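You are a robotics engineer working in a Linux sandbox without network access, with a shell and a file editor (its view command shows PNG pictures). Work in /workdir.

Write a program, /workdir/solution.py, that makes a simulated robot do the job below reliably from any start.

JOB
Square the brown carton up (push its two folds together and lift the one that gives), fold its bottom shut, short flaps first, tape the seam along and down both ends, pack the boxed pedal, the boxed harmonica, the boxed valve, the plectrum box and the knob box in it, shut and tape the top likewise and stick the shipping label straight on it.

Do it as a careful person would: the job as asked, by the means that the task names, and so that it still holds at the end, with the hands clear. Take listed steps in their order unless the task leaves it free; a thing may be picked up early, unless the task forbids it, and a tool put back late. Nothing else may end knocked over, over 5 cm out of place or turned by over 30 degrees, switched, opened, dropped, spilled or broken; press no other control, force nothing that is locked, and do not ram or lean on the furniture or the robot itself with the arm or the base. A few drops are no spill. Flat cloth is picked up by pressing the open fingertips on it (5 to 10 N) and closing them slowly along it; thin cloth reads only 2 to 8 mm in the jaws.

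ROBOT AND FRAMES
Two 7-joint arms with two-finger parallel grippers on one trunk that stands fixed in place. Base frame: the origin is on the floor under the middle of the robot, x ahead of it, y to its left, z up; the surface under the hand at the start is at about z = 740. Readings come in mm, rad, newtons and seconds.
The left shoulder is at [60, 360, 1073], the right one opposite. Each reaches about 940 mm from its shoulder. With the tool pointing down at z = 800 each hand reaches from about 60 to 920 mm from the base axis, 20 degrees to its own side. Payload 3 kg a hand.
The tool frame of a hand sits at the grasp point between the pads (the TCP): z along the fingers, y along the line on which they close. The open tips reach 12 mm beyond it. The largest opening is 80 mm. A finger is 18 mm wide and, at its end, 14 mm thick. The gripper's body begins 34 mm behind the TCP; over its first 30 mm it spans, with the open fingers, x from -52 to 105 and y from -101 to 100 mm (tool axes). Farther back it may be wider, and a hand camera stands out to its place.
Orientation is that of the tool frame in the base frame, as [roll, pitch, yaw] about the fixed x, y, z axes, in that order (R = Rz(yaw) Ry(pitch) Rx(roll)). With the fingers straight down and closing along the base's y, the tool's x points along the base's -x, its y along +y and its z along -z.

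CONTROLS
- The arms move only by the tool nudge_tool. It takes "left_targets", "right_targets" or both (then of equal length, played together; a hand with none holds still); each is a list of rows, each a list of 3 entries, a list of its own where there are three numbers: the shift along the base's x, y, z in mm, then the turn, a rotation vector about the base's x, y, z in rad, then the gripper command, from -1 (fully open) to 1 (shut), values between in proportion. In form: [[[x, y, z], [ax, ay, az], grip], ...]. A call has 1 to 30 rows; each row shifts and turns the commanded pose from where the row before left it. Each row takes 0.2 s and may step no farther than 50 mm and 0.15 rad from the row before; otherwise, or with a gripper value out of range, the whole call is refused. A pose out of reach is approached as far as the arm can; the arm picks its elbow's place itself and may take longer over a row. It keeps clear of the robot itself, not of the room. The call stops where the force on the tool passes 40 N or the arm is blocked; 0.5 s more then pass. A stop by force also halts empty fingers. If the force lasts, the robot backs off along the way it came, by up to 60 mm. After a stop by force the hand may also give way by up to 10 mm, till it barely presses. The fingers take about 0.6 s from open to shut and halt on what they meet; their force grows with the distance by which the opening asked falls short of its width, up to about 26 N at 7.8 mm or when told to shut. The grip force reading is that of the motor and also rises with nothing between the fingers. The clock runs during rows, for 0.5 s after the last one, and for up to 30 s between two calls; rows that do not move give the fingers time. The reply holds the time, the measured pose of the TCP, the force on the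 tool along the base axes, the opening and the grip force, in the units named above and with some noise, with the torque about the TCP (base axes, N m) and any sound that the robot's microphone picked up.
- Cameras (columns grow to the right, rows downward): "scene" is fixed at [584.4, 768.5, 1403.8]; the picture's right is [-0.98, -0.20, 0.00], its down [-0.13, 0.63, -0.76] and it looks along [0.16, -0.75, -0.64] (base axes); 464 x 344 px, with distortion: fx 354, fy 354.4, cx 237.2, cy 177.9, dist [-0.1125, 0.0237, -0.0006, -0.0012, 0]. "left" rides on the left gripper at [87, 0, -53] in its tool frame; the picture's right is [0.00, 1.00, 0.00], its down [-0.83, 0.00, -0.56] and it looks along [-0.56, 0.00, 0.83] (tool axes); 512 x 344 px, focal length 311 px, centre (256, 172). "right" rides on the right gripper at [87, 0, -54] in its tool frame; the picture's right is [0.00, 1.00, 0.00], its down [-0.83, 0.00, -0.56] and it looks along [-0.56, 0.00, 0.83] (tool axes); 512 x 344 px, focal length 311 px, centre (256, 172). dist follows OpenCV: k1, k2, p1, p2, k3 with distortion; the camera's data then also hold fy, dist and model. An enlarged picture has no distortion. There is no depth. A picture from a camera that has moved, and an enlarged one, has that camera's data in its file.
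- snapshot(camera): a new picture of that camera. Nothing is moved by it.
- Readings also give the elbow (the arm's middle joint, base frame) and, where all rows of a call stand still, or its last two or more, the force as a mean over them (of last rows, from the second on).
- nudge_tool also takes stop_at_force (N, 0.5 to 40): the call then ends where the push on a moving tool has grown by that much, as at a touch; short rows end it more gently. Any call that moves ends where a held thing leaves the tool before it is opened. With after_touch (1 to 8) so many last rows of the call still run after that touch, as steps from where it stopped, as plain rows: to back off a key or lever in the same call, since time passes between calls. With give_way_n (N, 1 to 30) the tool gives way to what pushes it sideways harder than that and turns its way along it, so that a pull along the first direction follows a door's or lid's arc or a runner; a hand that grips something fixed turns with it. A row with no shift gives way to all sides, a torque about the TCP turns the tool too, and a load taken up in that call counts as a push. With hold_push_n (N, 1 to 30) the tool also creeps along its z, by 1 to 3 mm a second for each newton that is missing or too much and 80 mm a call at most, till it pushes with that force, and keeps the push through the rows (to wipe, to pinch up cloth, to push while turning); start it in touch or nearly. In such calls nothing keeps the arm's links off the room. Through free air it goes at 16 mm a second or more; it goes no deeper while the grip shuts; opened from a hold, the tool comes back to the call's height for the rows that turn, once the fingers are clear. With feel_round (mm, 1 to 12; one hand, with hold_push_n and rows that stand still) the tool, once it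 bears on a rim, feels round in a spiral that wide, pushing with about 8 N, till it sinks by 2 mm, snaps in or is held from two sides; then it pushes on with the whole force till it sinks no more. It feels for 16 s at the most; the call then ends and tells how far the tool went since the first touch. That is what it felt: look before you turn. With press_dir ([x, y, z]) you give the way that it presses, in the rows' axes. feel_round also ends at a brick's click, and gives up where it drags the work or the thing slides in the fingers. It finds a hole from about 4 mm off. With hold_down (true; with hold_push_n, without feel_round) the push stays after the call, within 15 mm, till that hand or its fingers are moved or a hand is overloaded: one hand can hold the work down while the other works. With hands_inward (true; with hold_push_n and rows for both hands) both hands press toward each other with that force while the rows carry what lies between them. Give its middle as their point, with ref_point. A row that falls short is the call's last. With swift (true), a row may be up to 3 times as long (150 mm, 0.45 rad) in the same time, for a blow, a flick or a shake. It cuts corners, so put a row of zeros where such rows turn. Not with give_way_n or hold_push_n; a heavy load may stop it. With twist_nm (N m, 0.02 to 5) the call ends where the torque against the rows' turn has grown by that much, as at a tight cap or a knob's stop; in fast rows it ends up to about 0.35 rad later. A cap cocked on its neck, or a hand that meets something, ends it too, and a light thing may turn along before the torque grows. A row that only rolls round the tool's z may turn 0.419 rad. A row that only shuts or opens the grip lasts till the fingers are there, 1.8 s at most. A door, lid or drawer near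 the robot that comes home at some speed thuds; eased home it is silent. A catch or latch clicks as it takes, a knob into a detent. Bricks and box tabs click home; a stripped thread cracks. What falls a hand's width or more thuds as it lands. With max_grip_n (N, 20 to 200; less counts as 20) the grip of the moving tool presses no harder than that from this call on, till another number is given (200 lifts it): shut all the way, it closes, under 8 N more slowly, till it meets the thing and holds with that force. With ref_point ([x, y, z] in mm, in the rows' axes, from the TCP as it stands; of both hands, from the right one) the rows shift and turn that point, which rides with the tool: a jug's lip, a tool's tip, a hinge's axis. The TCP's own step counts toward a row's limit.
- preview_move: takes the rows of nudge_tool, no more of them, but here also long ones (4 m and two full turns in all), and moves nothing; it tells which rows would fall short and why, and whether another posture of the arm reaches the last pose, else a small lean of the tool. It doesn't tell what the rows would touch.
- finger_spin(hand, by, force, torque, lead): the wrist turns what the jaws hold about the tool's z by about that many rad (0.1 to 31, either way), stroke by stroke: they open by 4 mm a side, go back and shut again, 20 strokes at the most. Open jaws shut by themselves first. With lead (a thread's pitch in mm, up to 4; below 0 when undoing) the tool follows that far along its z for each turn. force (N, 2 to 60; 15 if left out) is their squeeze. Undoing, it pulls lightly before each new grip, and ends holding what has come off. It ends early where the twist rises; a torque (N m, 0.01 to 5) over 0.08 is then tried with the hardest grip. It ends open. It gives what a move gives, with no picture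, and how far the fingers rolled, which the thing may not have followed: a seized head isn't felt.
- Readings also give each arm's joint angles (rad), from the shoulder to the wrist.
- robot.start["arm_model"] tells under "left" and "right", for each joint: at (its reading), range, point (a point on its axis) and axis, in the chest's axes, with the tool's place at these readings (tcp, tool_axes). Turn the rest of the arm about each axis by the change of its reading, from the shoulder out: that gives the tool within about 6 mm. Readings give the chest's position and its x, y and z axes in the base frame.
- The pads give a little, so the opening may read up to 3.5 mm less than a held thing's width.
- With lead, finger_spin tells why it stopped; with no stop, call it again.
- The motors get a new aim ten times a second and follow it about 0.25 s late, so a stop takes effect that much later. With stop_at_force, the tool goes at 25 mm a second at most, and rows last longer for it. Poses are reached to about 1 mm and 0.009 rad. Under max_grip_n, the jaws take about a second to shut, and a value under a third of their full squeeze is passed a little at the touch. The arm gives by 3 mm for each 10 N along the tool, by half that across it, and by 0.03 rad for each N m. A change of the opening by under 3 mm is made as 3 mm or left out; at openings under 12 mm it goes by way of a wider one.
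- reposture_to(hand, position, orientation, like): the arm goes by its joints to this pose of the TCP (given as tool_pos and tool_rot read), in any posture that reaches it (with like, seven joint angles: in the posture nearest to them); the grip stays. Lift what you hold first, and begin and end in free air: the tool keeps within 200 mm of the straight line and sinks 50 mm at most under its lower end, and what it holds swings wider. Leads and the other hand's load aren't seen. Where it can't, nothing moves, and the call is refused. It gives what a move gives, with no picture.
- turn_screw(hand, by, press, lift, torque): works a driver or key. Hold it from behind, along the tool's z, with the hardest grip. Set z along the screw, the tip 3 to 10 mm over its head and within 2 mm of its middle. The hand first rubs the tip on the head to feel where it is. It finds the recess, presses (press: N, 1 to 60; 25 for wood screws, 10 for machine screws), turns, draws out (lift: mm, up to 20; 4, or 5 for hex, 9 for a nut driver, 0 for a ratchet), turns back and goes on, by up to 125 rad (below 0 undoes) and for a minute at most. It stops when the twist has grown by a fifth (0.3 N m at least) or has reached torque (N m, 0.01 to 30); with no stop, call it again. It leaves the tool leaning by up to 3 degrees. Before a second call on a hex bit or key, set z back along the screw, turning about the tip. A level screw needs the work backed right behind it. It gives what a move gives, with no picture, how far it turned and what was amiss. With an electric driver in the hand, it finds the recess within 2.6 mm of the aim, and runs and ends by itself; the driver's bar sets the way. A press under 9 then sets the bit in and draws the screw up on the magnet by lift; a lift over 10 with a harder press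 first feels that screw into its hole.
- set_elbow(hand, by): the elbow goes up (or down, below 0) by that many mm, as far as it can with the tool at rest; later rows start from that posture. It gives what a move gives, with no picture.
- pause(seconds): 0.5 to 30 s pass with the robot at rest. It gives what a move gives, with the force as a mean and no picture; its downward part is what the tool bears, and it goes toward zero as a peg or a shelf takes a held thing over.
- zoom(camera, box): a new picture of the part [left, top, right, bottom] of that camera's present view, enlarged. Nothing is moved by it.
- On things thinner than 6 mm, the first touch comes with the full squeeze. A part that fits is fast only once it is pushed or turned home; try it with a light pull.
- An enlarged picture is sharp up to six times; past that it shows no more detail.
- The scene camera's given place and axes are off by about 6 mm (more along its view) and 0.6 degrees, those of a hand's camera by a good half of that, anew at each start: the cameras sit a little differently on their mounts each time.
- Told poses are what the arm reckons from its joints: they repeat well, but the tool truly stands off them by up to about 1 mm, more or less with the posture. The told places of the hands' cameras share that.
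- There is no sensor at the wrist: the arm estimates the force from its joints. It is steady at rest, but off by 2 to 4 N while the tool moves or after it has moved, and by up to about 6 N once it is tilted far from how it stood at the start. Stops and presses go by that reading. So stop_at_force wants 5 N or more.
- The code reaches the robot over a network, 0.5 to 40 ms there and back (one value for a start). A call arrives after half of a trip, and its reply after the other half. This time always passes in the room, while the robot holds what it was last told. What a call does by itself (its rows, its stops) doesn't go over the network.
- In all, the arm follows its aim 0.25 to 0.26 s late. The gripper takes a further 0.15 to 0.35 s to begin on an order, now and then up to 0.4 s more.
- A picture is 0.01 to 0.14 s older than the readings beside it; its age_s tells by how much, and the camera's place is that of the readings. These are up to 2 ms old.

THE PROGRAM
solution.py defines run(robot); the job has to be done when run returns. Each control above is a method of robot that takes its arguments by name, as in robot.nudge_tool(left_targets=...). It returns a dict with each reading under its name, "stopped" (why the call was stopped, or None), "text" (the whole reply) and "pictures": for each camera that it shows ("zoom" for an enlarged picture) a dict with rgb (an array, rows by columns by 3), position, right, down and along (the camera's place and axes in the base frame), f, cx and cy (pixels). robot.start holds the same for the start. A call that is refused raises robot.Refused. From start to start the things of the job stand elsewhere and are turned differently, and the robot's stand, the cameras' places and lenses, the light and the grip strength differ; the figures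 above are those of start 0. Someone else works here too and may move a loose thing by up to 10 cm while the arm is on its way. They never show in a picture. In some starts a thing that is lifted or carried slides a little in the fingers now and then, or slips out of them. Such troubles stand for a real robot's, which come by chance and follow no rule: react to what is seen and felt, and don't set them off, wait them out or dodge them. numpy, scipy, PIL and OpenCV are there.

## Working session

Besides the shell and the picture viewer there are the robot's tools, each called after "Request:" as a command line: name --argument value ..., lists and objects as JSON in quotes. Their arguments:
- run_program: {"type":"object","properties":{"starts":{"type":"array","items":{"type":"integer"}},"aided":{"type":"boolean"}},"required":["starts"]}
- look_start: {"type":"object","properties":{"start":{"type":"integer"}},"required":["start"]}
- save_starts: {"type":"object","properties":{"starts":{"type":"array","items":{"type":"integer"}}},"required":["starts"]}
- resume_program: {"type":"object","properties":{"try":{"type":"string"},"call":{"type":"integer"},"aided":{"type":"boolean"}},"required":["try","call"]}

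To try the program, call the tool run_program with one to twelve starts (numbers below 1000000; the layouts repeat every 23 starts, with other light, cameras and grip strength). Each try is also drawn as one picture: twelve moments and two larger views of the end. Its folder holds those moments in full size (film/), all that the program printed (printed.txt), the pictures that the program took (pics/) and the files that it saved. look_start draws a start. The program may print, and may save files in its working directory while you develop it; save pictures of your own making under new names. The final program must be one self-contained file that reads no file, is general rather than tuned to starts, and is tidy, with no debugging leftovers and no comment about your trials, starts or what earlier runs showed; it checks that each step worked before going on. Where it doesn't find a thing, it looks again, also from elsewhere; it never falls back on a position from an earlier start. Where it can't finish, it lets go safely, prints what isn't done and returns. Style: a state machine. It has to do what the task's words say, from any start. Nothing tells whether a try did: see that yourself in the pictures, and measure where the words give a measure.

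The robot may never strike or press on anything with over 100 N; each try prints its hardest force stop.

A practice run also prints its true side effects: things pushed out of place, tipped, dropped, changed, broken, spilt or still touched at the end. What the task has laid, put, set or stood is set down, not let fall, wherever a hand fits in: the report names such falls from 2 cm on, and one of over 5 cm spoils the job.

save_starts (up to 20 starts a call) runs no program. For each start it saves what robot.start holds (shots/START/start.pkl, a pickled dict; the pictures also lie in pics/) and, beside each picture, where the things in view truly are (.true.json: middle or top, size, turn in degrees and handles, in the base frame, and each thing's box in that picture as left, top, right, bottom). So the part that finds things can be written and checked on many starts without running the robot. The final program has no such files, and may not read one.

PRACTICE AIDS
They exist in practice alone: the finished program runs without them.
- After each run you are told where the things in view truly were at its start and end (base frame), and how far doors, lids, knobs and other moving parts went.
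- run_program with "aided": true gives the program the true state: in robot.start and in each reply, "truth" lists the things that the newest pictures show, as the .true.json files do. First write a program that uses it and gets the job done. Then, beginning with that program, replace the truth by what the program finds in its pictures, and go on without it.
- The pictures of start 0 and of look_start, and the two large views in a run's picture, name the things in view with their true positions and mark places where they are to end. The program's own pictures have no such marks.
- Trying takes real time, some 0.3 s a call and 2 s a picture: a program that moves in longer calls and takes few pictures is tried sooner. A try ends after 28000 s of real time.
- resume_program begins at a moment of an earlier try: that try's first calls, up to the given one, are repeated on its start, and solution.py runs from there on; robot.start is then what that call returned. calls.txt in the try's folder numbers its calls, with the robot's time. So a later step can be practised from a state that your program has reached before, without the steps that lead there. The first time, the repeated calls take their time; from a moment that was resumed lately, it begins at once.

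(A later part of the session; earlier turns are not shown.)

Request:
run_program --starts '[27,30,36,37,25,26,28,31,32,34,38,40]' --aided true

```text
start 27: the program ran to its end; ended at 1638 s after 750 calls; force stops 0; side effects: none; picture: runs/071_start27/film.png
truly, at the start (base frame, mm): brown carton middle [722.0, 151.0, 742.0], turned -97.0 degrees; boxed pedal middle [809.0, 396.0, 764.0], turned -88.0 degrees; brown carton inside top [678.0, 157.0, 818.0], turned -97.0 degrees; boxed harmonica middle [729.0, 393.0, 757.0], turned -88.0 degrees; boxed valve middle [659.0, 391.0, 759.0], turned -88.0 degrees; plectrum box middle [588.0, 430.0, 756.0], turned -88.0 degrees; knob box middle [591.0, 346.0, 758.0], turned -88.0 degrees; shipping label middle [667.0, -343.0, 815.0], turned -102.0 degrees; brown carton back bottom flap middle [616.0, 14.0, 751.0], turned to 0.0 degrees (shut 90.0, open 0.0); brown carton right bottom flap middle [615.0, -22.0, 744.0], turned to -0.0 degrees (shut 90.0, open 0.0); brown carton left bottom flap middle [642.0, 197.0, 748.0], turned to 0.0 degrees (shut 90.0, open 0.0); goods board middle [699.0, 392.0, 744.0], turned -88.0 degrees; brown carton front bottom flap middle [634.0, 162.0, 742.0], turned to 0.0 degrees (shut 90.0, open 0.0); brown carton back wall middle [704.0, 3.0, 751.0], turned to 178.0 degrees (shut 90.0, open 0.0); brown carton left wall middle [727.0, 186.0, 748.0], turned to 2.0 degrees (shut 90.0, open 0.0)
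truly, at the end (base frame, mm): brown carton middle [651.0, -13.0, 792.0], turned 180.0 degrees; shipping label middle [661.0, 99.0, 845.0], turned -91.0 degrees; cress seedling middle [500.0, -570.0, 913.0], turned 80.0 degrees; label feeder middle [693.0, -348.0, 777.0], turned -102.0 degrees; heated propagator warmth selector middle [700.0, -671.0, 894.0], turned to 0.0 degrees (shut 0.0, open 150.0); goods board middle [699.0, 392.0, 744.0], turned -88.0 degrees; heated propagator lamp switch middle [780.0, -664.0, 885.0], turned to -0.0 degrees (shut 0.0, open 48.0); brown carton back top flap middle [656.0, 103.0, 843.0], turned to 90.4 degrees (shut 90.0, open 0.0); brown carton back wall middle [656.0, 141.0, 792.0], turned to 88.3 degrees (shut 90.0, open 0.0); brown carton right top flap middle [580.0, 63.0, 839.0], turned to 90.7 degrees (shut 90.0, open 0.0); heated propagator middle [620.0, -810.0, 1069.0], turned 180.0 degrees
truly, parts that move: brown carton back bottom flap turns from 90 (shut) to 0 (open) degrees: 0 at the start, -92.8 to 90.4 on the way, 90 at the end; brown carton right bottom flap turns from 90 (shut) to 0 (open) degrees: -0 at the start, -0 to 145 on the way, 89.7 at the end; brown carton left bottom flap turns from 90 (shut) to 0 (open) degrees: 0 at the start, -0.1 to 151.8 on the way, 89.7 at the end; brown carton front bottom flap turns from 90 (shut) to 0 (open) degrees: 0 at the start, -94.8 to 90.4 on the way, 90 at the end; brown carton back wall turns from 90 (shut) to 0 (open) degrees: 178 at the start, 45 to 178 on the way, 88.3 at the end; brown carton left wall turns from 90 (shut) to 0 (open) degrees: 2 at the start, 2 to 135 on the way, 91.7 at the end; kitchen scale tare button slides from 0 (shut) to 2 (open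) mm: -0 at the start, -0 to -0 on the way, -0 at the end; brown carton back top flap turns from 90 (shut) to 0 (open) degrees: 0 at the start, -93.8 to 90.5 on the way, 90.4 at the end
The carton is packed, taped and labelled.

start 30: the program ran to its end; ended at 1445 s after 622 calls; force stops 3, the hardest at 41 N; side effects: none; picture: runs/071_start30/film.png
truly, at the start (base frame, mm): brown carton middle [693.0, 1.0, 742.0], turned -73.0 degrees; boxed pedal middle [836.0, 237.0, 764.0], turned -94.0 degrees; brown carton inside top [650.0, -12.0, 818.0], turned -73.0 degrees; boxed harmonica middle [756.0, 242.0, 757.0], turned -94.0 degrees; boxed valve middle [686.0, 247.0, 759.0], turned -94.0 degrees; plectrum box middle [619.0, 293.0, 756.0], turned -94.0 degrees; knob box middle [614.0, 209.0, 758.0], turned -94.0 degrees; shipping label middle [719.0, -514.0, 815.0], turned -81.0 degrees; brown carton back bottom flap middle [653.0, -169.0, 751.0], turned to 0.0 degrees (shut 90.0, open 0.0); brown carton back wall middle [737.0, -142.0, 751.0], turned to 178.0 degrees (shut 90.0, open 0.0); brown carton front bottom flap middle [608.0, -26.0, 742.0], turned to 0.0 degrees (shut 90.0, open 0.0); goods board middle [726.0, 244.0, 744.0], turned -94.0 degrees; brown carton left bottom flap middle [601.0, 9.0, 748.0], turned to 0.0 degrees (shut 90.0, open 0.0); red tape gun middle [691.0, -341.0, 769.0], turned 8.0 degrees; brown carton left wall middle [682.0, 34.0, 748.0], turned to 2.0 degrees (shut 90.0, open 0.0); brown carton back top flap middle [822.0, -116.0, 751.0], turned to 0.0 degrees (shut 90.0, open 0.0)
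truly, at the end (base frame, mm): brown carton middle [649.0, -100.0, 866.0], turned -8.0 degrees; boxed pedal middle [836.0, 237.0, 764.0], turned -94.0 degrees; brown carton inside top [660.0, -24.0, 911.0], turned -8.0 degrees; boxed harmonica middle [756.0, 242.0, 757.0], turned -94.0 degrees; plectrum box middle [619.0, 293.0, 756.0], turned -94.0 degrees; shipping label middle [719.0, -514.0, 815.0], turned -81.0 degrees; cress seedling middle [500.0, -720.0, 913.0], turned 80.0 degrees; red tape gun middle [661.0, -298.0, 786.0], turned -12.0 degrees; label feeder middle [745.0, -510.0, 777.0], turned -81.0 degrees; brown carton front bottom flap middle [654.0, -62.0, 917.0], turned to 90.0 degrees (shut 90.0, open 0.0); goods board middle [726.0, 244.0, 744.0], turned -94.0 degrees; brown carton left bottom flap middle [586.0, -12.0, 913.0], turned to 89.7 degrees (shut 90.0, open 0.0)
truly, parts that move: brown carton back bottom flap turns from 90 (shut) to 0 (open) degrees: 0 at the start, -93.6 to 90.4 on the way, 89.6 at the end; brown carton back wall turns from 90 (shut) to 0 (open) degrees: 178 at the start, 45 to 178 on the way, 88.8 at the end; brown carton front bottom flap turns from 90 (shut) to 0 (open) degrees: 0 at the start, -94.6 to 90.4 on the way, 90 at the end; brown carton left bottom flap turns from 90 (shut) to 0 (open) degrees: 0 at the start, -0.2 to 152 on the way, 89.7 at the end; brown carton left wall turns from 90 (shut) to 0 (open) degrees: 2 at the start, 2 to 135 on the way, 91.2 at the end; brown carton back top flap turns from 90 (shut) to 0 (open) degrees: 0 at the start, -0.8 to 4.7 on the way, 1.1 at the end; brown carton left top flap turns from 90 (shut) to 0 (open) degrees: 0 at the start, 0 to 0.5 on the way, 0.5 at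 the end; brown carton front top flap turns from 90 (shut) to 0 (open) degrees: 0 at the start, 0 to 4.9 on the way, 1.2 at the end
tape: stopped in row 4 (right hand): the held thing left the tool; the commanded pose is now the measured one
return_gun: stopped in row 8 (right hand): the held thing left the tool; the commanded pose is now the measured one
turn_upright: stopped in row 15 (right hand): the force on the tool passed its limit at 40 N (the readings are from after the stop); the commanded pose is now the measured one
turn_upright: stopped in row 15 (right hand): the force on the tool passed its limit at 41 N (the readings are from after the stop); the commanded pose is now the measured one
turn_upright: stopped in row 15 (right hand): the force on the tool passed its limit at 40 N (the readings are from after the stop); the commanded pose is now the measured one
turn: the carton is not to be seen as it should stand
turn: the carton is not to be seen as it should stand
turn: the carton is not to be seen as it should stand
turn: the carton is not to be seen as it should stand
Not done: turn the carton upright, pack the boxed pedal, pack the boxed harmonica, pack the boxed valve, pack the plectrum box, pack the knob box, fold the top, tape the top, stick the label on, put the tape gun back

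start 36: the program ran to its end; ended at 1614 s after 738 calls; force stops 0; side effects: none; picture: runs/071_start36/film.png
truly, at the start (base frame, mm): brown carton middle [734.0, 6.0, 742.0], turned -107.0 degrees; boxed pedal middle [681.0, 239.0, 764.0], turned 97.0 degrees; brown carton inside top [692.0, 19.0, 818.0], turned -107.0 degrees; boxed harmonica middle [760.0, 248.0, 757.0], turned 97.0 degrees; boxed valve middle [830.0, 257.0, 759.0], turned 97.0 degrees; plectrum box middle [904.0, 224.0, 756.0], turned 97.0 degrees; knob box middle [894.0, 307.0, 758.0], turned 97.0 degrees; shipping label middle [704.0, -489.0, 815.0], turned -118.0 degrees; brown carton back wall middle [691.0, -137.0, 751.0], turned to 178.0 degrees (shut 90.0, open 0.0); brown carton back bottom flap middle [606.0, -111.0, 751.0], turned to 0.0 degrees (shut 90.0, open 0.0); brown carton back top flap middle [776.0, -163.0, 751.0], turned to 0.0 degrees (shut 90.0, open 0.0); red tape gun middle [778.0, -335.0, 769.0], turned -1.0 degrees; brown carton front bottom flap middle [649.0, 32.0, 742.0], turned to 0.0 degrees (shut 90.0, open 0.0); brown carton front top flap middle [819.0, -20.0, 742.0], turned to 0.0 degrees (shut 90.0, open 0.0); label feeder middle [727.0, -501.0, 777.0], turned -118.0 degrees; brown carton left wall middle [744.0, 40.0, 748.0], turned to 2.0 degrees (shut 90.0, open 0.0)
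truly, at the end (base frame, mm): brown carton middle [654.0, -104.0, 792.0], turned 174.0 degrees; shipping label middle [672.0, 5.0, 845.0], turned -97.0 degrees; cress seedling middle [550.0, -720.0, 913.0], turned 80.0 degrees; label feeder middle [727.0, -501.0, 777.0], turned -118.0 degrees; moisture meter middle [219.0, -718.0, 873.0], turned 170.0 degrees
truly, parts that move: brown carton back wall turns from 90 (shut) to 0 (open) degrees: 178 at the start, 45 to 178 on the way, 88.4 at the end; brown carton back bottom flap turns from 90 (shut) to 0 (open) degrees: 0 at the start, -93.4 to 90.4 on the way, 90 at the end; brown carton back top flap turns from 90 (shut) to 0 (open) degrees: 0 at the start, -93.6 to 90.4 on the way, 90.3 at the end; brown carton front bottom flap turns from 90 (shut) to 0 (open) degrees: 0 at the start, -94.4 to 90.4 on the way, 90 at the end; brown carton front top flap turns from 90 (shut) to 0 (open) degrees: 0 at the start, -94.2 to 90.4 on the way, 90.2 at the end; brown carton left wall turns from 90 (shut) to 0 (open) degrees: 2 at the start, 2 to 135 on the way, 91.6 at the end; brown carton left bottom flap turns from 90 (shut) to 0 (open) degrees: 0 at the start, -0.1 to 151.7 on the way, 89.7 at the end; brown carton left top flap turns from 90 (shut) to 0 (open) degrees: 0 at the start, -70.7 to 142.5 on the way, 90 at the end
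pick: the plectrum box has been moved
The carton is packed, taped and labelled.

start 37: the program ran to its end; ended at 1627 s after 759 calls; force stops 0; side effects: none; picture: runs/071_start37/film.png
truly, at the start (base frame, mm): brown carton middle [700.0, 70.0, 742.0], turned -90.0 degrees; boxed pedal middle [655.0, 336.0, 764.0], turned 86.0 degrees; brown carton inside top [655.0, 70.0, 818.0], turned -90.0 degrees; boxed harmonica middle [735.0, 329.0, 757.0], turned 86.0 degrees; boxed valve middle [805.0, 324.0, 759.0], turned 86.0 degrees; plectrum box middle [871.0, 276.0, 756.0], turned 86.0 degrees; knob box middle [878.0, 360.0, 758.0], turned 86.0 degrees; shipping label middle [724.0, -450.0, 815.0], turned -90.0 degrees; brown carton back bottom flap middle [611.0, -80.0, 751.0], turned to 0.0 degrees (shut 90.0, open 0.0); brown carton back wall middle [700.0, -80.0, 751.0], turned to 178.0 degrees (shut 90.0, open 0.0); brown carton back top flap middle [789.0, -80.0, 751.0], turned to 0.0 degrees (shut 90.0, open 0.0); red tape gun middle [720.0, -290.0, 769.0], turned 0.0 degrees; brown carton front bottom flap middle [611.0, 70.0, 742.0], turned to 0.0 degrees (shut 90.0, open 0.0); brown carton left bottom flap middle [615.0, 105.0, 748.0], turned to 0.0 degrees (shut 90.0, open 0.0); brown carton left wall middle [700.0, 105.0, 748.0], turned to 2.0 degrees (shut 90.0, open 0.0); brown carton front top flap middle [789.0, 70.0, 742.0], turned to 0.0 degrees (shut 90.0, open 0.0)
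truly, at the end (base frame, mm): brown carton middle [654.0, -94.0, 792.0], turned 174.0 degrees; shipping label middle [666.0, 16.0, 845.0], turned -96.0 degrees; cress seedling middle [500.0, -670.0, 913.0], turned 80.0 degrees; kitchen scale tare button middle [794.0, 595.0, 899.0], slid to -0.0 (shut 0.0, open 2.0); label feeder middle [749.0, -450.0, 777.0], turned -90.0 degrees; red tape gun middle [702.0, -281.0, 769.0], turned 0.0 degrees; goods board middle [765.0, 332.0, 744.0], turned 86.0 degrees
truly, parts that move: brown carton back bottom flap turns from 90 (shut) to 0 (open) degrees: 0 at the start, -94.2 to 90.4 on the way, 90 at the end; brown carton back wall turns from 90 (shut) to 0 (open) degrees: 178 at the start, 45 to 178 on the way, 88.6 at the end; brown carton back top flap turns from 90 (shut) to 0 (open) degrees: 0 at the start, -94.4 to 90.4 on the way, 90.3 at the end; brown carton front bottom flap turns from 90 (shut) to 0 (open) degrees: 0 at the start, -93.6 to 90.3 on the way, 90.1 at the end; brown carton left bottom flap turns from 90 (shut) to 0 (open) degrees: 0 at the start, -0.3 to 151 on the way, 89.7 at the end; brown carton left wall turns from 90 (shut) to 0 (open) degrees: 2 at the start, 2 to 135 on the way, 91.4 at the end; brown carton front top flap turns from 90 (shut) to 0 (open) degrees: 0 at the start, -94.2 to 90.4 on the way, 90.3 at the end; kitchen scale tare button slides from 0 (shut) to 2 (open) mm: -0 at the start, -0 to -0 on the way, -0 at the end
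stow: stopped in row 3 (left hand): the held thing left the tool; the commanded pose is now the measured one
The carton is packed, taped and labelled.

start 25: the program ran to its end; ended at 1617 s after 738 calls; force stops 0; side effects: none; picture: runs/071_start25/film.png
truly, at the start (base frame, mm): brown carton middle [693.0, 17.0, 742.0], turned -94.0 degrees; boxed pedal middle [816.0, 240.0, 764.0], turned -92.0 degrees; brown carton inside top [648.0, 20.0, 818.0], turned -94.0 degrees; boxed harmonica middle [736.0, 242.0, 757.0], turned -92.0 degrees; boxed valve middle [666.0, 244.0, 759.0], turned -92.0 degrees; plectrum box middle [597.0, 288.0, 756.0], turned -92.0 degrees; knob box middle [595.0, 204.0, 758.0], turned -92.0 degrees; shipping label middle [707.0, -494.0, 815.0], turned -104.0 degrees; brown carton back bottom flap middle [593.0, -126.0, 751.0], turned to 0.0 degrees (shut 90.0, open 0.0); brown carton back wall middle [681.0, -132.0, 751.0], turned to 178.0 degrees (shut 90.0, open 0.0); brown carton front bottom flap middle [604.0, 24.0, 742.0], turned to 0.0 degrees (shut 90.0, open 0.0); brown carton back top flap middle [770.0, -139.0, 751.0], turned to 0.0 degrees (shut 90.0, open 0.0); brown carton left bottom flap middle [610.0, 58.0, 748.0], turned to 0.0 degrees (shut 90.0, open 0.0); red tape gun middle [685.0, -330.0, 769.0], turned 3.0 degrees; goods board middle [706.0, 243.0, 744.0], turned -92.0 degrees; brown carton left wall middle [695.0, 52.0, 748.0], turned to 2.0 degrees (shut 90.0, open 0.0)
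truly, at the end (base frame, mm): brown carton middle [655.0, -102.0, 792.0], turned 175.0 degrees; shipping label middle [672.0, 8.0, 845.0], turned -96.0 degrees; cress seedling middle [500.0, -720.0, 913.0], turned 80.0 degrees; kitchen scale tare button middle [794.0, 545.0, 899.0], slid to -0.0 (shut 0.0, open 2.0); red tape gun middle [669.0, -328.0, 769.0], turned 4.0 degrees; label feeder middle [732.0, -500.0, 777.0], turned -104.0 degrees; goods board middle [706.0, 243.0, 744.0], turned -92.0 degrees
truly, parts that move: brown carton back bottom flap turns from 90 (shut) to 0 (open) degrees: 0 at the start, -92.2 to 90.4 on the way, 90 at the end; brown carton back wall turns from 90 (shut) to 0 (open) degrees: 178 at the start, 45 to 178 on the way, 88.6 at the end; brown carton front bottom flap turns from 90 (shut) to 0 (open) degrees: 0 at the start, -93.9 to 90.4 on the way, 90 at the end; brown carton back top flap turns from 90 (shut) to 0 (open) degrees: 0 at the start, -92.7 to 90.4 on the way, 90.3 at the end; brown carton left bottom flap turns from 90 (shut) to 0 (open) degrees: 0 at the start, 0 to 150 on the way, 89.7 at the end; brown carton left wall turns from 90 (shut) to 0 (open) degrees: 2 at the start, 2 to 135 on the way, 91.4 at the end; kitchen scale tare button slides from 0 (shut) to 2 (open) mm: -0 at the start, -0 to -0 on the way, -0 at the end; brown carton left top flap turns from 90 (shut) to 0 (open) degrees: 0 at the start, -68.4 to 141.8 on the way, 90 at the end
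The carton is packed, taped and labelled.

start 26: the program ran to its end; ended at 1627 s after 733 calls; force stops 0; side effects: boxed harmonica was let fall 2 cm into its place; picture: runs/071_start26/film.png
truly, at the start (base frame, mm): brown carton middle [696.0, 43.0, 742.0], turned -82.0 degrees; boxed pedal middle [825.0, 295.0, 764.0], turned -90.0 degrees; brown carton inside top [652.0, 37.0, 818.0], turned -82.0 degrees; boxed harmonica middle [745.0, 295.0, 757.0], turned -90.0 degrees; boxed valve middle [675.0, 295.0, 759.0], turned -90.0 degrees; plectrum box middle [605.0, 337.0, 756.0], turned -90.0 degrees; knob box middle [605.0, 253.0, 758.0], turned -90.0 degrees; shipping label middle [688.0, -439.0, 815.0], turned -102.0 degrees; brown carton back bottom flap middle [630.0, -118.0, 751.0], turned to 0.0 degrees (shut 90.0, open 0.0); brown carton back wall middle [718.0, -105.0, 751.0], turned to 178.0 degrees (shut 90.0, open 0.0); red tape gun middle [713.0, -282.0, 769.0], turned -2.0 degrees; brown carton back top flap middle [806.0, -92.0, 751.0], turned to 0.0 degrees (shut 90.0, open 0.0); brown carton front bottom flap middle [608.0, 30.0, 742.0], turned to 0.0 degrees (shut 90.0, open 0.0); goods board middle [715.0, 295.0, 744.0], turned -90.0 degrees; brown carton left bottom flap middle [607.0, 66.0, 748.0], turned to 0.0 degrees (shut 90.0, open 0.0); brown carton left wall middle [691.0, 78.0, 748.0], turned to 2.0 degrees (shut 90.0, open 0.0)
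truly, at the end (base frame, mm): brown carton middle [645.0, -100.0, 792.0], turned 177.0 degrees; plectrum box middle [654.0, -35.0, 815.0], turned -93.0 degrees; shipping label middle [688.0, -439.0, 815.0], turned -102.0 degrees; cress seedling middle [500.0, -670.0, 913.0], turned 80.0 degrees; label feeder middle [713.0, -445.0, 777.0], turned -102.0 degrees; kitchen scale tare button middle [794.0, 595.0, 899.0], slid to -0.0 (shut 0.0, open 2.0); red tape gun middle [681.0, -268.0, 769.0], turned -1.0 degrees; goods board middle [715.0, 295.0, 744.0], turned -90.0 degrees; brown carton front top flap middle [646.0, -73.0, 869.0], turned to 46.3 degrees (shut 90.0, open 0.0)
truly, parts that move: brown carton back bottom flap turns from 90 (shut) to 0 (open) degrees: 0 at the start, -93.8 to 90.4 on the way, 90 at the end; brown carton back wall turns from 90 (shut) to 0 (open) degrees: 178 at the start, 45 to 178 on the way, 88.4 at the end; brown carton back top flap turns from 90 (shut) to 0 (open) degrees: 0 at the start, -127.5 to 86.4 on the way, 35.2 at the end; brown carton front bottom flap turns from 90 (shut) to 0 (open) degrees: 0 at the start, -94.3 to 90.3 on the way, 90 at the end; brown carton left bottom flap turns from 90 (shut) to 0 (open) degrees: 0 at the start, 0 to 149.8 on the way, 89.7 at the end; brown carton left wall turns from 90 (shut) to 0 (open) degrees: 2 at the start, 2 to 135 on the way, 91.6 at the end; kitchen scale tare button slides from 0 (shut) to 2 (open) mm: -0 at the start, -0 to -0 on the way, -0 at the end; heated propagator warmth selector turns from 0 (shut) to 150 (open) degrees: 0 at the start, 0 to 0 on the way, 0 at the end
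stow: stopped in row 15 (left hand): the held thing left the tool; the commanded pose is now the measured one
stow: stopped in row 4 (left hand): the held thing left the tool; the commanded pose is now the measured one
Not done: fold the top, tape the top, stick the label on

start 28: the program ran to its end; ended at 1542 s after 711 calls; force stops 0; side effects: none; picture: runs/071_start28/film.png
truly, at the start (base frame, mm): brown carton middle [732.0, 76.0, 742.0], turned -89.0 degrees; boxed pedal middle [836.0, 298.0, 764.0], turned -88.0 degrees; brown carton inside top [688.0, 75.0, 818.0], turned -89.0 degrees; boxed harmonica middle [756.0, 296.0, 757.0], turned -88.0 degrees; boxed valve middle [686.0, 294.0, 759.0], turned -88.0 degrees; plectrum box middle [615.0, 334.0, 756.0], turned -88.0 degrees; knob box middle [618.0, 250.0, 758.0], turned -88.0 degrees; shipping label middle [743.0, -442.0, 815.0], turned -109.0 degrees; brown carton back bottom flap middle [646.0, -75.0, 751.0], turned to 0.0 degrees (shut 90.0, open 0.0); red tape gun middle [683.0, -280.0, 769.0], turned 0.0 degrees; brown carton back wall middle [735.0, -74.0, 751.0], turned to 178.0 degrees (shut 90.0, open 0.0); goods board middle [726.0, 295.0, 744.0], turned -88.0 degrees; brown carton front bottom flap middle [644.0, 75.0, 742.0], turned to 0.0 degrees (shut 90.0, open 0.0); brown carton back top flap middle [824.0, -72.0, 751.0], turned to 0.0 degrees (shut 90.0, open 0.0); brown carton left bottom flap middle [647.0, 110.0, 748.0], turned to 0.0 degrees (shut 90.0, open 0.0); brown carton left wall middle [732.0, 111.0, 748.0], turned to 2.0 degrees (shut 90.0, open 0.0)
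truly, at the end (base frame, mm): brown carton middle [652.0, -98.0, 792.0], turned 176.0 degrees; shipping label middle [676.0, 11.0, 845.0], turned -94.0 degrees; cress seedling middle [500.0, -670.0, 913.0], turned 80.0 degrees; kitchen scale tare button middle [794.0, 595.0, 899.0], slid to -0.0 (shut 0.0, open 2.0); red tape gun middle [690.0, -279.0, 769.0], turned 1.0 degrees; label feeder middle [768.0, -451.0, 777.0], turned -109.0 degrees; moisture meter middle [169.0, -668.0, 873.0], turned 170.0 degrees; goods board middle [726.0, 295.0, 744.0], turned -88.0 degrees
truly, parts that move: brown carton back bottom flap turns from 90 (shut) to 0 (open) degrees: 0 at the start, -93.2 to 90.4 on the way, 90 at the end; brown carton back wall turns from 90 (shut) to 0 (open) degrees: 178 at the start, 45 to 178 on the way, 88.5 at the end; brown carton front bottom flap turns from 90 (shut) to 0 (open) degrees: 0 at the start, -93.1 to 90.4 on the way, 90 at the end; brown carton back top flap turns from 90 (shut) to 0 (open) degrees: 0 at the start, -92 to 90.4 on the way, 90.3 at the end; brown carton left bottom flap turns from 90 (shut) to 0 (open) degrees: 0 at the start, 0 to 151.4 on the way, 89.7 at the end; brown carton left wall turns from 90 (shut) to 0 (open) degrees: 2 at the start, 2 to 135 on the way, 91.5 at the end; kitchen scale tare button slides from 0 (shut) to 2 (open) mm: -0 at the start, -0 to -0 on the way, -0 at the end; brown carton front top flap turns from 90 (shut) to 0 (open) degrees: 0 at the start, -92.5 to 90.3 on the way, 90.2 at the end
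pick: the boxed valve has been moved
The carton is packed, taped and labelled.

start 31: the program ran to its end; ended at 442 s after 160 calls; force stops 0; side effects: none; picture: runs/071_start31/film.png
truly, at the start (base frame, mm): brown carton middle [745.0, 68.0, 742.0], turned -89.0 degrees; boxed pedal middle [830.0, 284.0, 764.0], turned -92.0 degrees; brown carton inside top [700.0, 67.0, 818.0], turned -89.0 degrees; boxed harmonica middle [750.0, 286.0, 757.0], turned -92.0 degrees; boxed valve middle [680.0, 288.0, 759.0], turned -92.0 degrees; plectrum box middle [612.0, 332.0, 756.0], turned -92.0 degrees; knob box middle [609.0, 248.0, 758.0], turned -92.0 degrees; shipping label middle [680.0, -459.0, 815.0], turned -105.0 degrees; red tape gun middle [696.0, -277.0, 769.0], turned -10.0 degrees; brown carton right bottom flap middle [664.0, -119.0, 744.0], turned to -0.0 degrees (shut 90.0, open 0.0); brown carton back bottom flap middle [659.0, -84.0, 751.0], turned to 0.0 degrees (shut 90.0, open 0.0); brown carton back wall middle [748.0, -82.0, 751.0], turned to 178.0 degrees (shut 90.0, open 0.0); brown carton back top flap middle [837.0, -80.0, 751.0], turned to 0.0 degrees (shut 90.0, open 0.0); label feeder middle [705.0, -466.0, 777.0], turned -105.0 degrees; brown carton front bottom flap middle [656.0, 66.0, 742.0], turned to 0.0 degrees (shut 90.0, open 0.0); brown carton left bottom flap middle [659.0, 101.0, 748.0], turned to 0.0 degrees (shut 90.0, open 0.0)
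truly, at the end (base frame, mm): brown carton middle [674.0, 82.0, 742.0], turned -84.0 degrees; boxed pedal middle [831.0, 288.0, 764.0], turned -92.0 degrees; boxed harmonica middle [751.0, 290.0, 757.0], turned -92.0 degrees; boxed valve middle [681.0, 293.0, 759.0], turned -92.0 degrees; shipping label middle [680.0, -459.0, 815.0], turned -105.0 degrees; cress seedling middle [500.0, -670.0, 913.0], turned 80.0 degrees; label feeder middle [705.0, -466.0, 777.0], turned -105.0 degrees; brown carton left wall middle [661.0, 195.0, 819.0], turned to 91.6 degrees (shut 90.0, open 0.0); kitchen scale tare button middle [794.0, 595.0, 899.0], slid to -0.0 (shut 0.0, open 2.0); brown carton back bottom flap middle [583.0, 77.0, 895.0], turned to 0.0 degrees (shut 90.0, open 0.0); red tape gun middle [696.0, -277.0, 769.0], turned -10.0 degrees; brown carton back wall middle [671.0, 86.0, 896.0], turned to 88.4 degrees (shut 90.0, open 0.0); brown carton left top flap middle [745.0, 204.0, 821.0], turned to 1.2 degrees (shut 90.0, open 0.0); goods board middle [721.0, 292.0, 744.0], turned -92.0 degrees; heated propagator warmth selector middle [700.0, -771.0, 894.0], turned to 0.0 degrees (shut 0.0, open 150.0)
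truly, parts that move: brown carton right bottom flap turns from 90 (shut) to 0 (open) degrees: -0 at the start, -0 to -0 on the way, -0 at the end; brown carton back bottom flap turns from 90 (shut) to 0 (open) degrees: 0 at the start, 0 to 0 on the way, 0 at the end; brown carton back wall turns from 90 (shut) to 0 (open) degrees: 178 at the start, 44.9 to 178 on the way, 88.4 at the end; brown carton back top flap turns from 90 (shut) to 0 (open) degrees: 0 at the start, -2.3 to 0 on the way, -1.2 at the end; brown carton front bottom flap turns from 90 (shut) to 0 (open) degrees: 0 at the start, -0.1 to 0.8 on the way, 0.8 at the end; brown carton left bottom flap turns from 90 (shut) to 0 (open) degrees: 0 at the start, 0 to 0 on the way, -0 at the end; kitchen scale tare button slides from 0 (shut) to 2 (open) mm: -0 at the start, -0 to -0 on the way, -0 at the end; brown carton left wall turns from 90 (shut) to 0 (open) degrees: 2 at the start, 2 to 135.1 on the way, 91.6 at the end
align: the flat carton is not to be seen
align: the flat carton is not to be seen
Not done: square the carton, stand the carton on end, fold the bottom, tape the bottom, turn the carton upright, pack the boxed pedal, pack the boxed harmonica, pack the boxed valve, pack the plectrum box, pack the knob box, fold the top, tape the top, stick the label on

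start 32: the program ran to its end; ended at 1612 s after 722 calls; force stops 0; side effects: none; picture: runs/071_start32/film.png
truly, at the start (base frame, mm): brown carton middle [693.0, 145.0, 742.0], turned -82.0 degrees; boxed pedal middle [851.0, 386.0, 764.0], turned -94.0 degrees; brown carton inside top [648.0, 138.0, 818.0], turned -82.0 degrees; boxed harmonica middle [772.0, 391.0, 757.0], turned -94.0 degrees; boxed valve middle [702.0, 396.0, 759.0], turned -94.0 degrees; plectrum box middle [635.0, 442.0, 756.0], turned -94.0 degrees; knob box middle [629.0, 358.0, 758.0], turned -94.0 degrees; shipping label middle [760.0, -341.0, 815.0], turned -90.0 degrees; brown carton back bottom flap middle [627.0, -16.0, 751.0], turned to 0.0 degrees (shut 90.0, open 0.0); brown carton back wall middle [715.0, -3.0, 751.0], turned to 178.0 degrees (shut 90.0, open 0.0); red tape gun middle [705.0, -175.0, 769.0], turned -10.0 degrees; brown carton back top flap middle [802.0, 10.0, 751.0], turned to 0.0 degrees (shut 90.0, open 0.0); brown carton front bottom flap middle [605.0, 132.0, 742.0], turned to 0.0 degrees (shut 90.0, open 0.0); brown carton left bottom flap middle [603.0, 167.0, 748.0], turned to 0.0 degrees (shut 90.0, open 0.0); brown carton left wall middle [687.0, 180.0, 748.0], turned to 2.0 degrees (shut 90.0, open 0.0); brown carton front top flap middle [780.0, 158.0, 742.0], turned to 0.0 degrees (shut 90.0, open 0.0)
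truly, at the end (base frame, mm): brown carton middle [656.0, -34.0, 792.0], turned -179.0 degrees; shipping label middle [650.0, 82.0, 845.0], turned -89.0 degrees; cress seedling middle [500.0, -570.0, 913.0], turned 80.0 degrees; moisture meter middle [169.0, -568.0, 873.0], turned 170.0 degrees; heated propagator warmth selector middle [700.0, -671.0, 894.0], turned to 0.0 degrees (shut 0.0, open 150.0); goods board middle [742.0, 393.0, 744.0], turned -94.0 degrees; label feeder middle [786.0, -341.0, 777.0], turned -90.0 degrees; kitchen scale tare button middle [794.0, 695.0, 899.0], slid to -0.0 (shut 0.0, open 2.0); brown carton back top flap middle [659.0, 82.0, 843.0], turned to 90.3 degrees (shut 90.0, open 0.0); brown carton back wall middle [658.0, 120.0, 792.0], turned to 88.5 degrees (shut 90.0, open 0.0); heated propagator middle [620.0, -810.0, 1069.0], turned 180.0 degrees
truly, parts that move: brown carton back bottom flap turns from 90 (shut) to 0 (open) degrees: 0 at the start, -92.8 to 90.4 on the way, 90 at the end; brown carton back wall turns from 90 (shut) to 0 (open) degrees: 178 at the start, 45 to 178 on the way, 88.5 at the end; brown carton back top flap turns from 90 (shut) to 0 (open) degrees: 0 at the start, -93.4 to 90.5 on the way, 90.3 at the end; brown carton front bottom flap turns from 90 (shut) to 0 (open) degrees: 0 at the start, -93.4 to 90.4 on the way, 90 at the end; brown carton left bottom flap turns from 90 (shut) to 0 (open) degrees: 0 at the start, 0 to 151.7 on the way, 89.7 at the end; brown carton left wall turns from 90 (shut) to 0 (open) degrees: 2 at the start, 2 to 135 on the way, 91.5 at the end; brown carton front top flap turns from 90 (shut) to 0 (open) degrees: 0 at the start, -93.2 to 90.4 on the way, 90.2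 at the end; kitchen scale tare button slides from 0 (shut) to 2 (open) mm: -0 at the start, -0 to -0 on the way, -0 at the end
The carton is packed, taped and labelled.

start 34: the program ran to its end; ended at 1541 s after 721 calls; force stops 0; side effects: none; picture: runs/071_start34/film.png
truly, at the start (base frame, mm): brown carton middle [740.0, 96.0, 742.0], turned -90.0 degrees; boxed pedal middle [858.0, 344.0, 764.0], turned -91.0 degrees; brown carton inside top [695.0, 96.0, 818.0], turned -90.0 degrees; boxed harmonica middle [778.0, 345.0, 757.0], turned -91.0 degrees; boxed valve middle [708.0, 346.0, 759.0], turned -91.0 degrees; plectrum box middle [639.0, 389.0, 756.0], turned -91.0 degrees; knob box middle [638.0, 305.0, 758.0], turned -91.0 degrees; shipping label middle [745.0, -424.0, 815.0], turned -92.0 degrees; brown carton back bottom flap middle [650.0, -54.0, 751.0], turned to 0.0 degrees (shut 90.0, open 0.0); brown carton back wall middle [739.0, -54.0, 751.0], turned to 178.0 degrees (shut 90.0, open 0.0); red tape gun middle [748.0, -232.0, 769.0], turned 0.0 degrees; brown carton back top flap middle [828.0, -55.0, 751.0], turned to 0.0 degrees (shut 90.0, open 0.0); brown carton front bottom flap middle [651.0, 96.0, 742.0], turned to 0.0 degrees (shut 90.0, open 0.0); brown carton left bottom flap middle [655.0, 131.0, 748.0], turned to 0.0 degrees (shut 90.0, open 0.0); brown carton left wall middle [740.0, 131.0, 748.0], turned to 2.0 degrees (shut 90.0, open 0.0); goods board middle [748.0, 346.0, 744.0], turned -91.0 degrees
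truly, at the end (base frame, mm): brown carton middle [658.0, -95.0, 792.0], turned 176.0 degrees; shipping label middle [672.0, 19.0, 845.0], turned -94.0 degrees; cress seedling middle [550.0, -620.0, 913.0], turned 80.0 degrees; moisture meter middle [219.0, -618.0, 873.0], turned 170.0 degrees; label feeder middle [771.0, -425.0, 777.0], turned -92.0 degrees; goods board middle [748.0, 346.0, 744.0], turned -91.0 degrees; heated propagator warmth selector middle [750.0, -721.0, 894.0], turned to 0.0 degrees (shut 0.0, open 150.0); kitchen scale tare button middle [844.0, 645.0, 899.0], slid to -0.0 (shut 0.0, open 2.0)
truly, parts that move: brown carton back bottom flap turns from 90 (shut) to 0 (open) degrees: 0 at the start, -93 to 90.4 on the way, 90 at the end; brown carton back wall turns from 90 (shut) to 0 (open) degrees: 178 at the start, 45 to 178 on the way, 88.3 at the end; brown carton back top flap turns from 90 (shut) to 0 (open) degrees: 0 at the start, -93.7 to 90.4 on the way, 90.3 at the end; brown carton front bottom flap turns from 90 (shut) to 0 (open) degrees: 0 at the start, -92.8 to 90.4 on the way, 90 at the end; brown carton left bottom flap turns from 90 (shut) to 0 (open) degrees: 0 at the start, -0.4 to 152.4 on the way, 89.7 at the end; brown carton left wall turns from 90 (shut) to 0 (open) degrees: 2 at the start, 2 to 135 on the way, 91.7 at the end; kitchen scale tare button slides from 0 (shut) to 2 (open) mm: -0 at the start, -0 to -0 on the way, -0 at the end; brown carton front top flap turns from 90 (shut) to 0 (open) degrees: 0 at the start, -93.3 to 90.3 on the way, 90.2 at the end
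pick: the boxed harmonica has been moved
The carton is packed, taped and labelled.

start 38: the program ran to its end; ended at 1600 s after 726 calls; force stops 0; side effects: none; picture: runs/071_start38/film.png
truly, at the start (base frame, mm): brown carton middle [689.0, 53.0, 742.0], turned -102.0 degrees; boxed pedal middle [814.0, 290.0, 764.0], turned -91.0 degrees; brown carton inside top [645.0, 62.0, 818.0], turned -102.0 degrees; boxed harmonica middle [734.0, 292.0, 757.0], turned -91.0 degrees; boxed valve middle [664.0, 294.0, 759.0], turned -91.0 degrees; plectrum box middle [595.0, 337.0, 756.0], turned -91.0 degrees; knob box middle [593.0, 253.0, 758.0], turned -91.0 degrees; shipping label middle [762.0, -440.0, 815.0], turned -95.0 degrees; brown carton back wall middle [658.0, -94.0, 751.0], turned to 178.0 degrees (shut 90.0, open 0.0); brown carton back bottom flap middle [571.0, -76.0, 751.0], turned to 0.0 degrees (shut 90.0, open 0.0); red tape gun middle [690.0, -287.0, 769.0], turned -2.0 degrees; brown carton back top flap middle [745.0, -112.0, 751.0], turned to 0.0 degrees (shut 90.0, open 0.0); goods board middle [704.0, 293.0, 744.0], turned -91.0 degrees; brown carton left bottom flap middle [613.0, 104.0, 748.0], turned to 0.0 degrees (shut 90.0, open 0.0); brown carton front bottom flap middle [602.0, 71.0, 742.0], turned to 0.0 degrees (shut 90.0, open 0.0); kitchen scale tare button middle [794.0, 595.0, 899.0], slid to -0.0 (shut 0.0, open 2.0)
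truly, at the end (base frame, mm): brown carton middle [649.0, -94.0, 792.0], turned 177.0 degrees; shipping label middle [652.0, 18.0, 845.0], turned -93.0 degrees; cress seedling middle [500.0, -670.0, 913.0], turned 80.0 degrees; kitchen scale tare button middle [794.0, 595.0, 899.0], slid to -0.0 (shut 0.0, open 2.0); red tape gun middle [692.0, -285.0, 769.0], turned 0.0 degrees; goods board middle [704.0, 293.0, 744.0], turned -91.0 degrees; moisture meter middle [169.0, -668.0, 873.0], turned 170.0 degrees; label feeder middle [787.0, -442.0, 777.0], turned -95.0 degrees; heated propagator warmth selector middle [700.0, -771.0, 894.0], turned to 0.0 degrees (shut 0.0, open 150.0)
truly, parts that move: brown carton back wall turns from 90 (shut) to 0 (open) degrees: 178 at the start, 45 to 178 on the way, 88.7 at the end; brown carton back bottom flap turns from 90 (shut) to 0 (open) degrees: 0 at the start, -92.5 to 90.3 on the way, 90 at the end; brown carton back top flap turns from 90 (shut) to 0 (open) degrees: 0 at the start, -93.1 to 90.4 on the way, 90.2 at the end; brown carton left bottom flap turns from 90 (shut) to 0 (open) degrees: 0 at the start, 0 to 145.9 on the way, 89.7 at the end; brown carton front bottom flap turns from 90 (shut) to 0 (open) degrees: 0 at the start, -93.8 to 90.3 on the way, 90 at the end; kitchen scale tare button slides from 0 (shut) to 2 (open) mm: -0 at the start, -0 to -0 on the way, -0 at the end; brown carton left wall turns from 90 (shut) to 0 (open) degrees: 2 at the start, 2 to 135 on the way, 91.3 at the end; brown carton front top flap turns from 90 (shut) to 0 (open) degrees: 0 at the start, -93.2 to 90.4 on the way, 90.2 at the end
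The carton is packed, taped and labelled.

start 40: the program ran to its end; ended at 1716 s after 795 calls; force stops 0; side effects: none; picture: runs/071_start40/film.png
truly, at the start (base frame, mm): brown carton middle [700.0, 20.0, 742.0], turned -90.0 degrees; boxed pedal middle [824.0, 274.0, 764.0], turned -89.0 degrees; brown carton inside top [655.0, 20.0, 818.0], turned -90.0 degrees; boxed harmonica middle [744.0, 273.0, 757.0], turned -89.0 degrees; boxed valve middle [674.0, 273.0, 759.0], turned -89.0 degrees; plectrum box middle [604.0, 314.0, 756.0], turned -89.0 degrees; knob box middle [604.0, 230.0, 758.0], turned -89.0 degrees; shipping label middle [724.0, -500.0, 815.0], turned -90.0 degrees; brown carton back bottom flap middle [611.0, -130.0, 751.0], turned to 0.0 degrees (shut 90.0, open 0.0); brown carton back wall middle [700.0, -130.0, 751.0], turned to 178.0 degrees (shut 90.0, open 0.0); brown carton front bottom flap middle [611.0, 20.0, 742.0], turned to 0.0 degrees (shut 90.0, open 0.0); brown carton left bottom flap middle [615.0, 55.0, 748.0], turned to 0.0 degrees (shut 90.0, open 0.0); goods board middle [714.0, 273.0, 744.0], turned -89.0 degrees; brown carton back top flap middle [789.0, -130.0, 751.0], turned to 0.0 degrees (shut 90.0, open 0.0); brown carton left wall middle [700.0, 55.0, 748.0], turned to 2.0 degrees (shut 90.0, open 0.0); red tape gun middle [720.0, -340.0, 769.0], turned 0.0 degrees
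truly, at the end (base frame, mm): brown carton middle [654.0, -96.0, 792.0], turned 172.0 degrees; shipping label middle [678.0, 17.0, 845.0], turned -99.0 degrees; red tape gun middle [705.0, -333.0, 769.0], turned 1.0 degrees; label feeder middle [750.0, -500.0, 777.0], turned -90.0 degrees; goods board middle [714.0, 273.0, 744.0], turned -89.0 degrees
truly, parts that move: brown carton back bottom flap turns from 90 (shut) to 0 (open) degrees: 0 at the start, -95.6 to 90.5 on the way, 90 at the end; brown carton back wall turns from 90 (shut) to 0 (open) degrees: 178 at the start, 45 to 178 on the way, 90.2 at the end; brown carton front bottom flap turns from 90 (shut) to 0 (open) degrees: 0 at the start, -94.6 to 90.5 on the way, 90 at the end; brown carton left bottom flap turns from 90 (shut) to 0 (open) degrees: 0 at the start, 0 to 151.8 on the way, 89.7 at the end; brown carton back top flap turns from 90 (shut) to 0 (open) degrees: 0 at the start, -93.6 to 90.4 on the way, 90.3 at the end; brown carton left wall turns from 90 (shut) to 0 (open) degrees: 2 at the start, 2 to 135 on the way, 89.8 at the end; brown carton left top flap turns from 90 (shut) to 0 (open) degrees: 0 at the start, -70 to 148.7 on the way, 90.3 at the end; brown carton front top flap turns from 90 (shut) to 0 (open) degrees: 0 at the start, -94.2 to 90.4 on the way, 90.2 at the end
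tape: the roller does not meet the carton
return_gun: stopped in row 23 (right hand): the held thing left the tool; the commanded pose is now the measured one
The carton is packed, taped and labelled.
```

```bash
cd /workdir; cp -r src src_071; echo == 31; cut -c1-170 runs/071_start31/log.txt | tail -28; echo == 30; cut -c1-190 runs/071_start30/log.txt | sed -n '/take_gun/,$p' | head -90
```

```text
== 31
[0] 0s survey
     see flat  742,-7.8,1.6  #4 x1
     see calibrate  745,-5.9,1.6  #7 x3
     see board  721,288,-1.0 corner 510,438,0.5  #16 x1
     see calibrate  746,-7.5,1.5  #20 x3
     see gun  734,-275,-9.9 err 1.2,-2.5,0.1  #29 x1
     see label  680,-460,-15  #32 x1
[33] 60s align
     see flat  746,-3.0,1.6  #36 x1
[42] 86s align
     see flat  668,-19,1.7  #45 x1
[45] 91s square
[53] 122s overbend
     see carton  665,-16,1.3,63 err -4.4,3.0,0.3,-2.1  #57 x4
[77] 193s overbend
     see carton  670,81,4.6,10.0 err -0.1,16,1.6,12 BAD #81 x4
[101] 263s overbend
     see carton  FAIL true 674,84,6.0,-1.6 BAD #105 x6
[120] 303s align
     see flat  FAIL true 682,7.4,6.0 BAD #123 x3
SETBACK [129] align: the flat carton is not to be seen
[131] 354s overbend
     see carton  FAIL true 674,84,6.0,-1.6 BAD #134 x6
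[149] 388s align
     see flat  FAIL true 682,7.4,6.0 BAD #152 x3
SETBACK [158] align: the flat carton is not to be seen
== 30
[197] 479s take_gun
     see carton  661,-24,-6.1,94,89,44,42,-2.3 err -2.6,-0.8,-0.1,1.9,0.8,-1.7,0.5,-0.2  #200 x2
     see gun  724,-319,5.8  #207 x2
[218] 518s tape
SETBACK [222] tape: stopped in row 4 (right hand): the held thing left the tool; the commanded pose is now the measured one
[226] 536s check_tape
     see carton  660,-23,-5.7,88,89,47,49,-1.8 err -3.4,-0.7,0.3,-4.6,0.8,-2.8,0.7,0.5  #229 x2
[232] 544s tidy_gun
     see gun  724,-319,5.1  #236 x2
[239] 558s take_gun
     see carton  660,-23,-5.7,88,88,48,49,-1.8 err -3.2,-0.5,0.3,-4.4,-0.4,-2.4,0.6,0.0  #243 x2
     see gun  724,-318,5.9  #250 x1
[258] 595s tape
[313] 711s return_gun
SETBACK [314] return_gun: stopped in row 8 (right hand): the held thing left the tool; the commanded pose is now the measured one
[317] 720s check_tape
     see carton  661,-26,-5.1,90,90,90,90,-1.5  #320 x2
     see tape_cover  1.0,1.0,1.0  #326 x2
[329] 740s tidy_gun
     see gun  FAIL true 683,-231,-2.0 BAD #333 x3
[339] 755s rescue_gun
     see carton  661,-25,-5.1,90,90,90,90,-1.5  #343 x2
     see fallen_gun  683,-242,799 x 8.5,-0.4,5.2 z 0.4,10.0,0.1 bbox 648,-238,790 true 648,-241,785 yaw -2 tilt 90  #350 x3
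[356] 782s topple_gun
[360] 800s rescue_gun
     see carton  661,-26,-5.1,90,90,90,90,-1.6  #365 x2
     see fallen_gun  664,-310,798 x 8.4,-3.8,4.0 z 3.9,9.2,0.5 bbox 631,-293,794 true 632,-295,785 yaw -24 tilt 93  #373 x3
[379] 829s topple_gun
[383] 848s rescue_gun
     see carton  661,-26,-5.1,90,90,90,90,-1.5  #388 x2
     see fallen_gun  623,-365,798 x 7.6,-6.4,1.2 z -6.3,-7.6,-1.3 bbox 597,-343,782 true 597,-342,784 yaw -40 tilt 96  #395 x3
[401] 878s topple_gun
[405] 897s rescue_gun
     see carton  661,-26,-5.1,90,90,90,90,-1.5  #410 x2
     see fallen_gun  662,-297,798 x 9.6,-2.6,1.1 z -2.6,-9.7,-0.3 bbox 629,-290,783 true 629,-289,784 yaw -15 tilt 90  #417 x3
[423] 927s topple_gun
[427] 948s rescue_gun
     see carton  661,-26,-5.0,90,90,90,90,-1.4  #431 x2
     see fallen_gun  667,-229,798 x 9.8,1.5,1.2 z 1.5,-9.9,-0.2 bbox 634,-235,783 true 633,-235,784 yaw 9 tilt 89  #438 x3
[444] 977s turn_upright
     see carton  661,-26,-5.1,90,90,90,90,-1.4  #448 x2
SETBACK [464] turn_upright: stopped in row 15 (right hand): the force on the tool passed its limit at 40 N (the readings are from after the stop); the commanded pose is now the measured one
[467] 1046s turn_upright
     see carton  668,-24,-8.3,90,90,90,90,-0.1 err 5.2,-0.2,-0.3,0.0,0.0,0.0,0.0,1.3  #470 x4
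SETBACK [492] turn_upright: stopped in row 15 (right hand): the force on the tool passed its limit at 41 N (the readings are from after the stop); the commanded pose is now the measured one
[495] 1121s turn_upright
     see carton  662,-24,-9.0,90,90,90,90,-1.3 err -2.7,-0.4,-0.0,0.1,0.2,0.0,-0.1,-1.3  #498 x2
SETBACK [514] turn_upright: stopped in row 15 (right hand): the force on the tool passed its limit at 40 N (the readings are from after the stop); the commanded pose is now the measured one
[517] 1182s turn_upright
     see carton  660,-26,-8.0,88,94,-4.5,25,-0.6 err 0.9,-2.6,-1.0,-2.3,4.1,-95,-65,0.7 BAD #520 x4
[544] 1257s turn
     see carton  FAIL true 660,-24,-8.0,0.0,0.0,0.0,0.0,0.0 BAD #549 x6
SETBACK [564] turn: the carton is not to be seen as it should stand
[565] 1308s turn
     see carton  FAIL true 660,-24,-8.0,0.0,0.0,0.0,0.0,0.0 BAD #568 x6
SETBACK [583] turn: the carton is not to be seen as it should stand
[584] 1353s turn
     see carton  FAIL true 660,-24,-8.0,0.0,0.0,0.0,0.0,0.0 BAD #587 x6
SETBACK [602] turn: the carton is not to be seen as it should stand
[603] 1398s turn
     see carton  FAIL true 660,-24,-8.0,0.0,0.0,0.0,0.0,0.0 BAD #606 x6
SETBACK [621] turn: the carton is not to be seen as it should stand
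```

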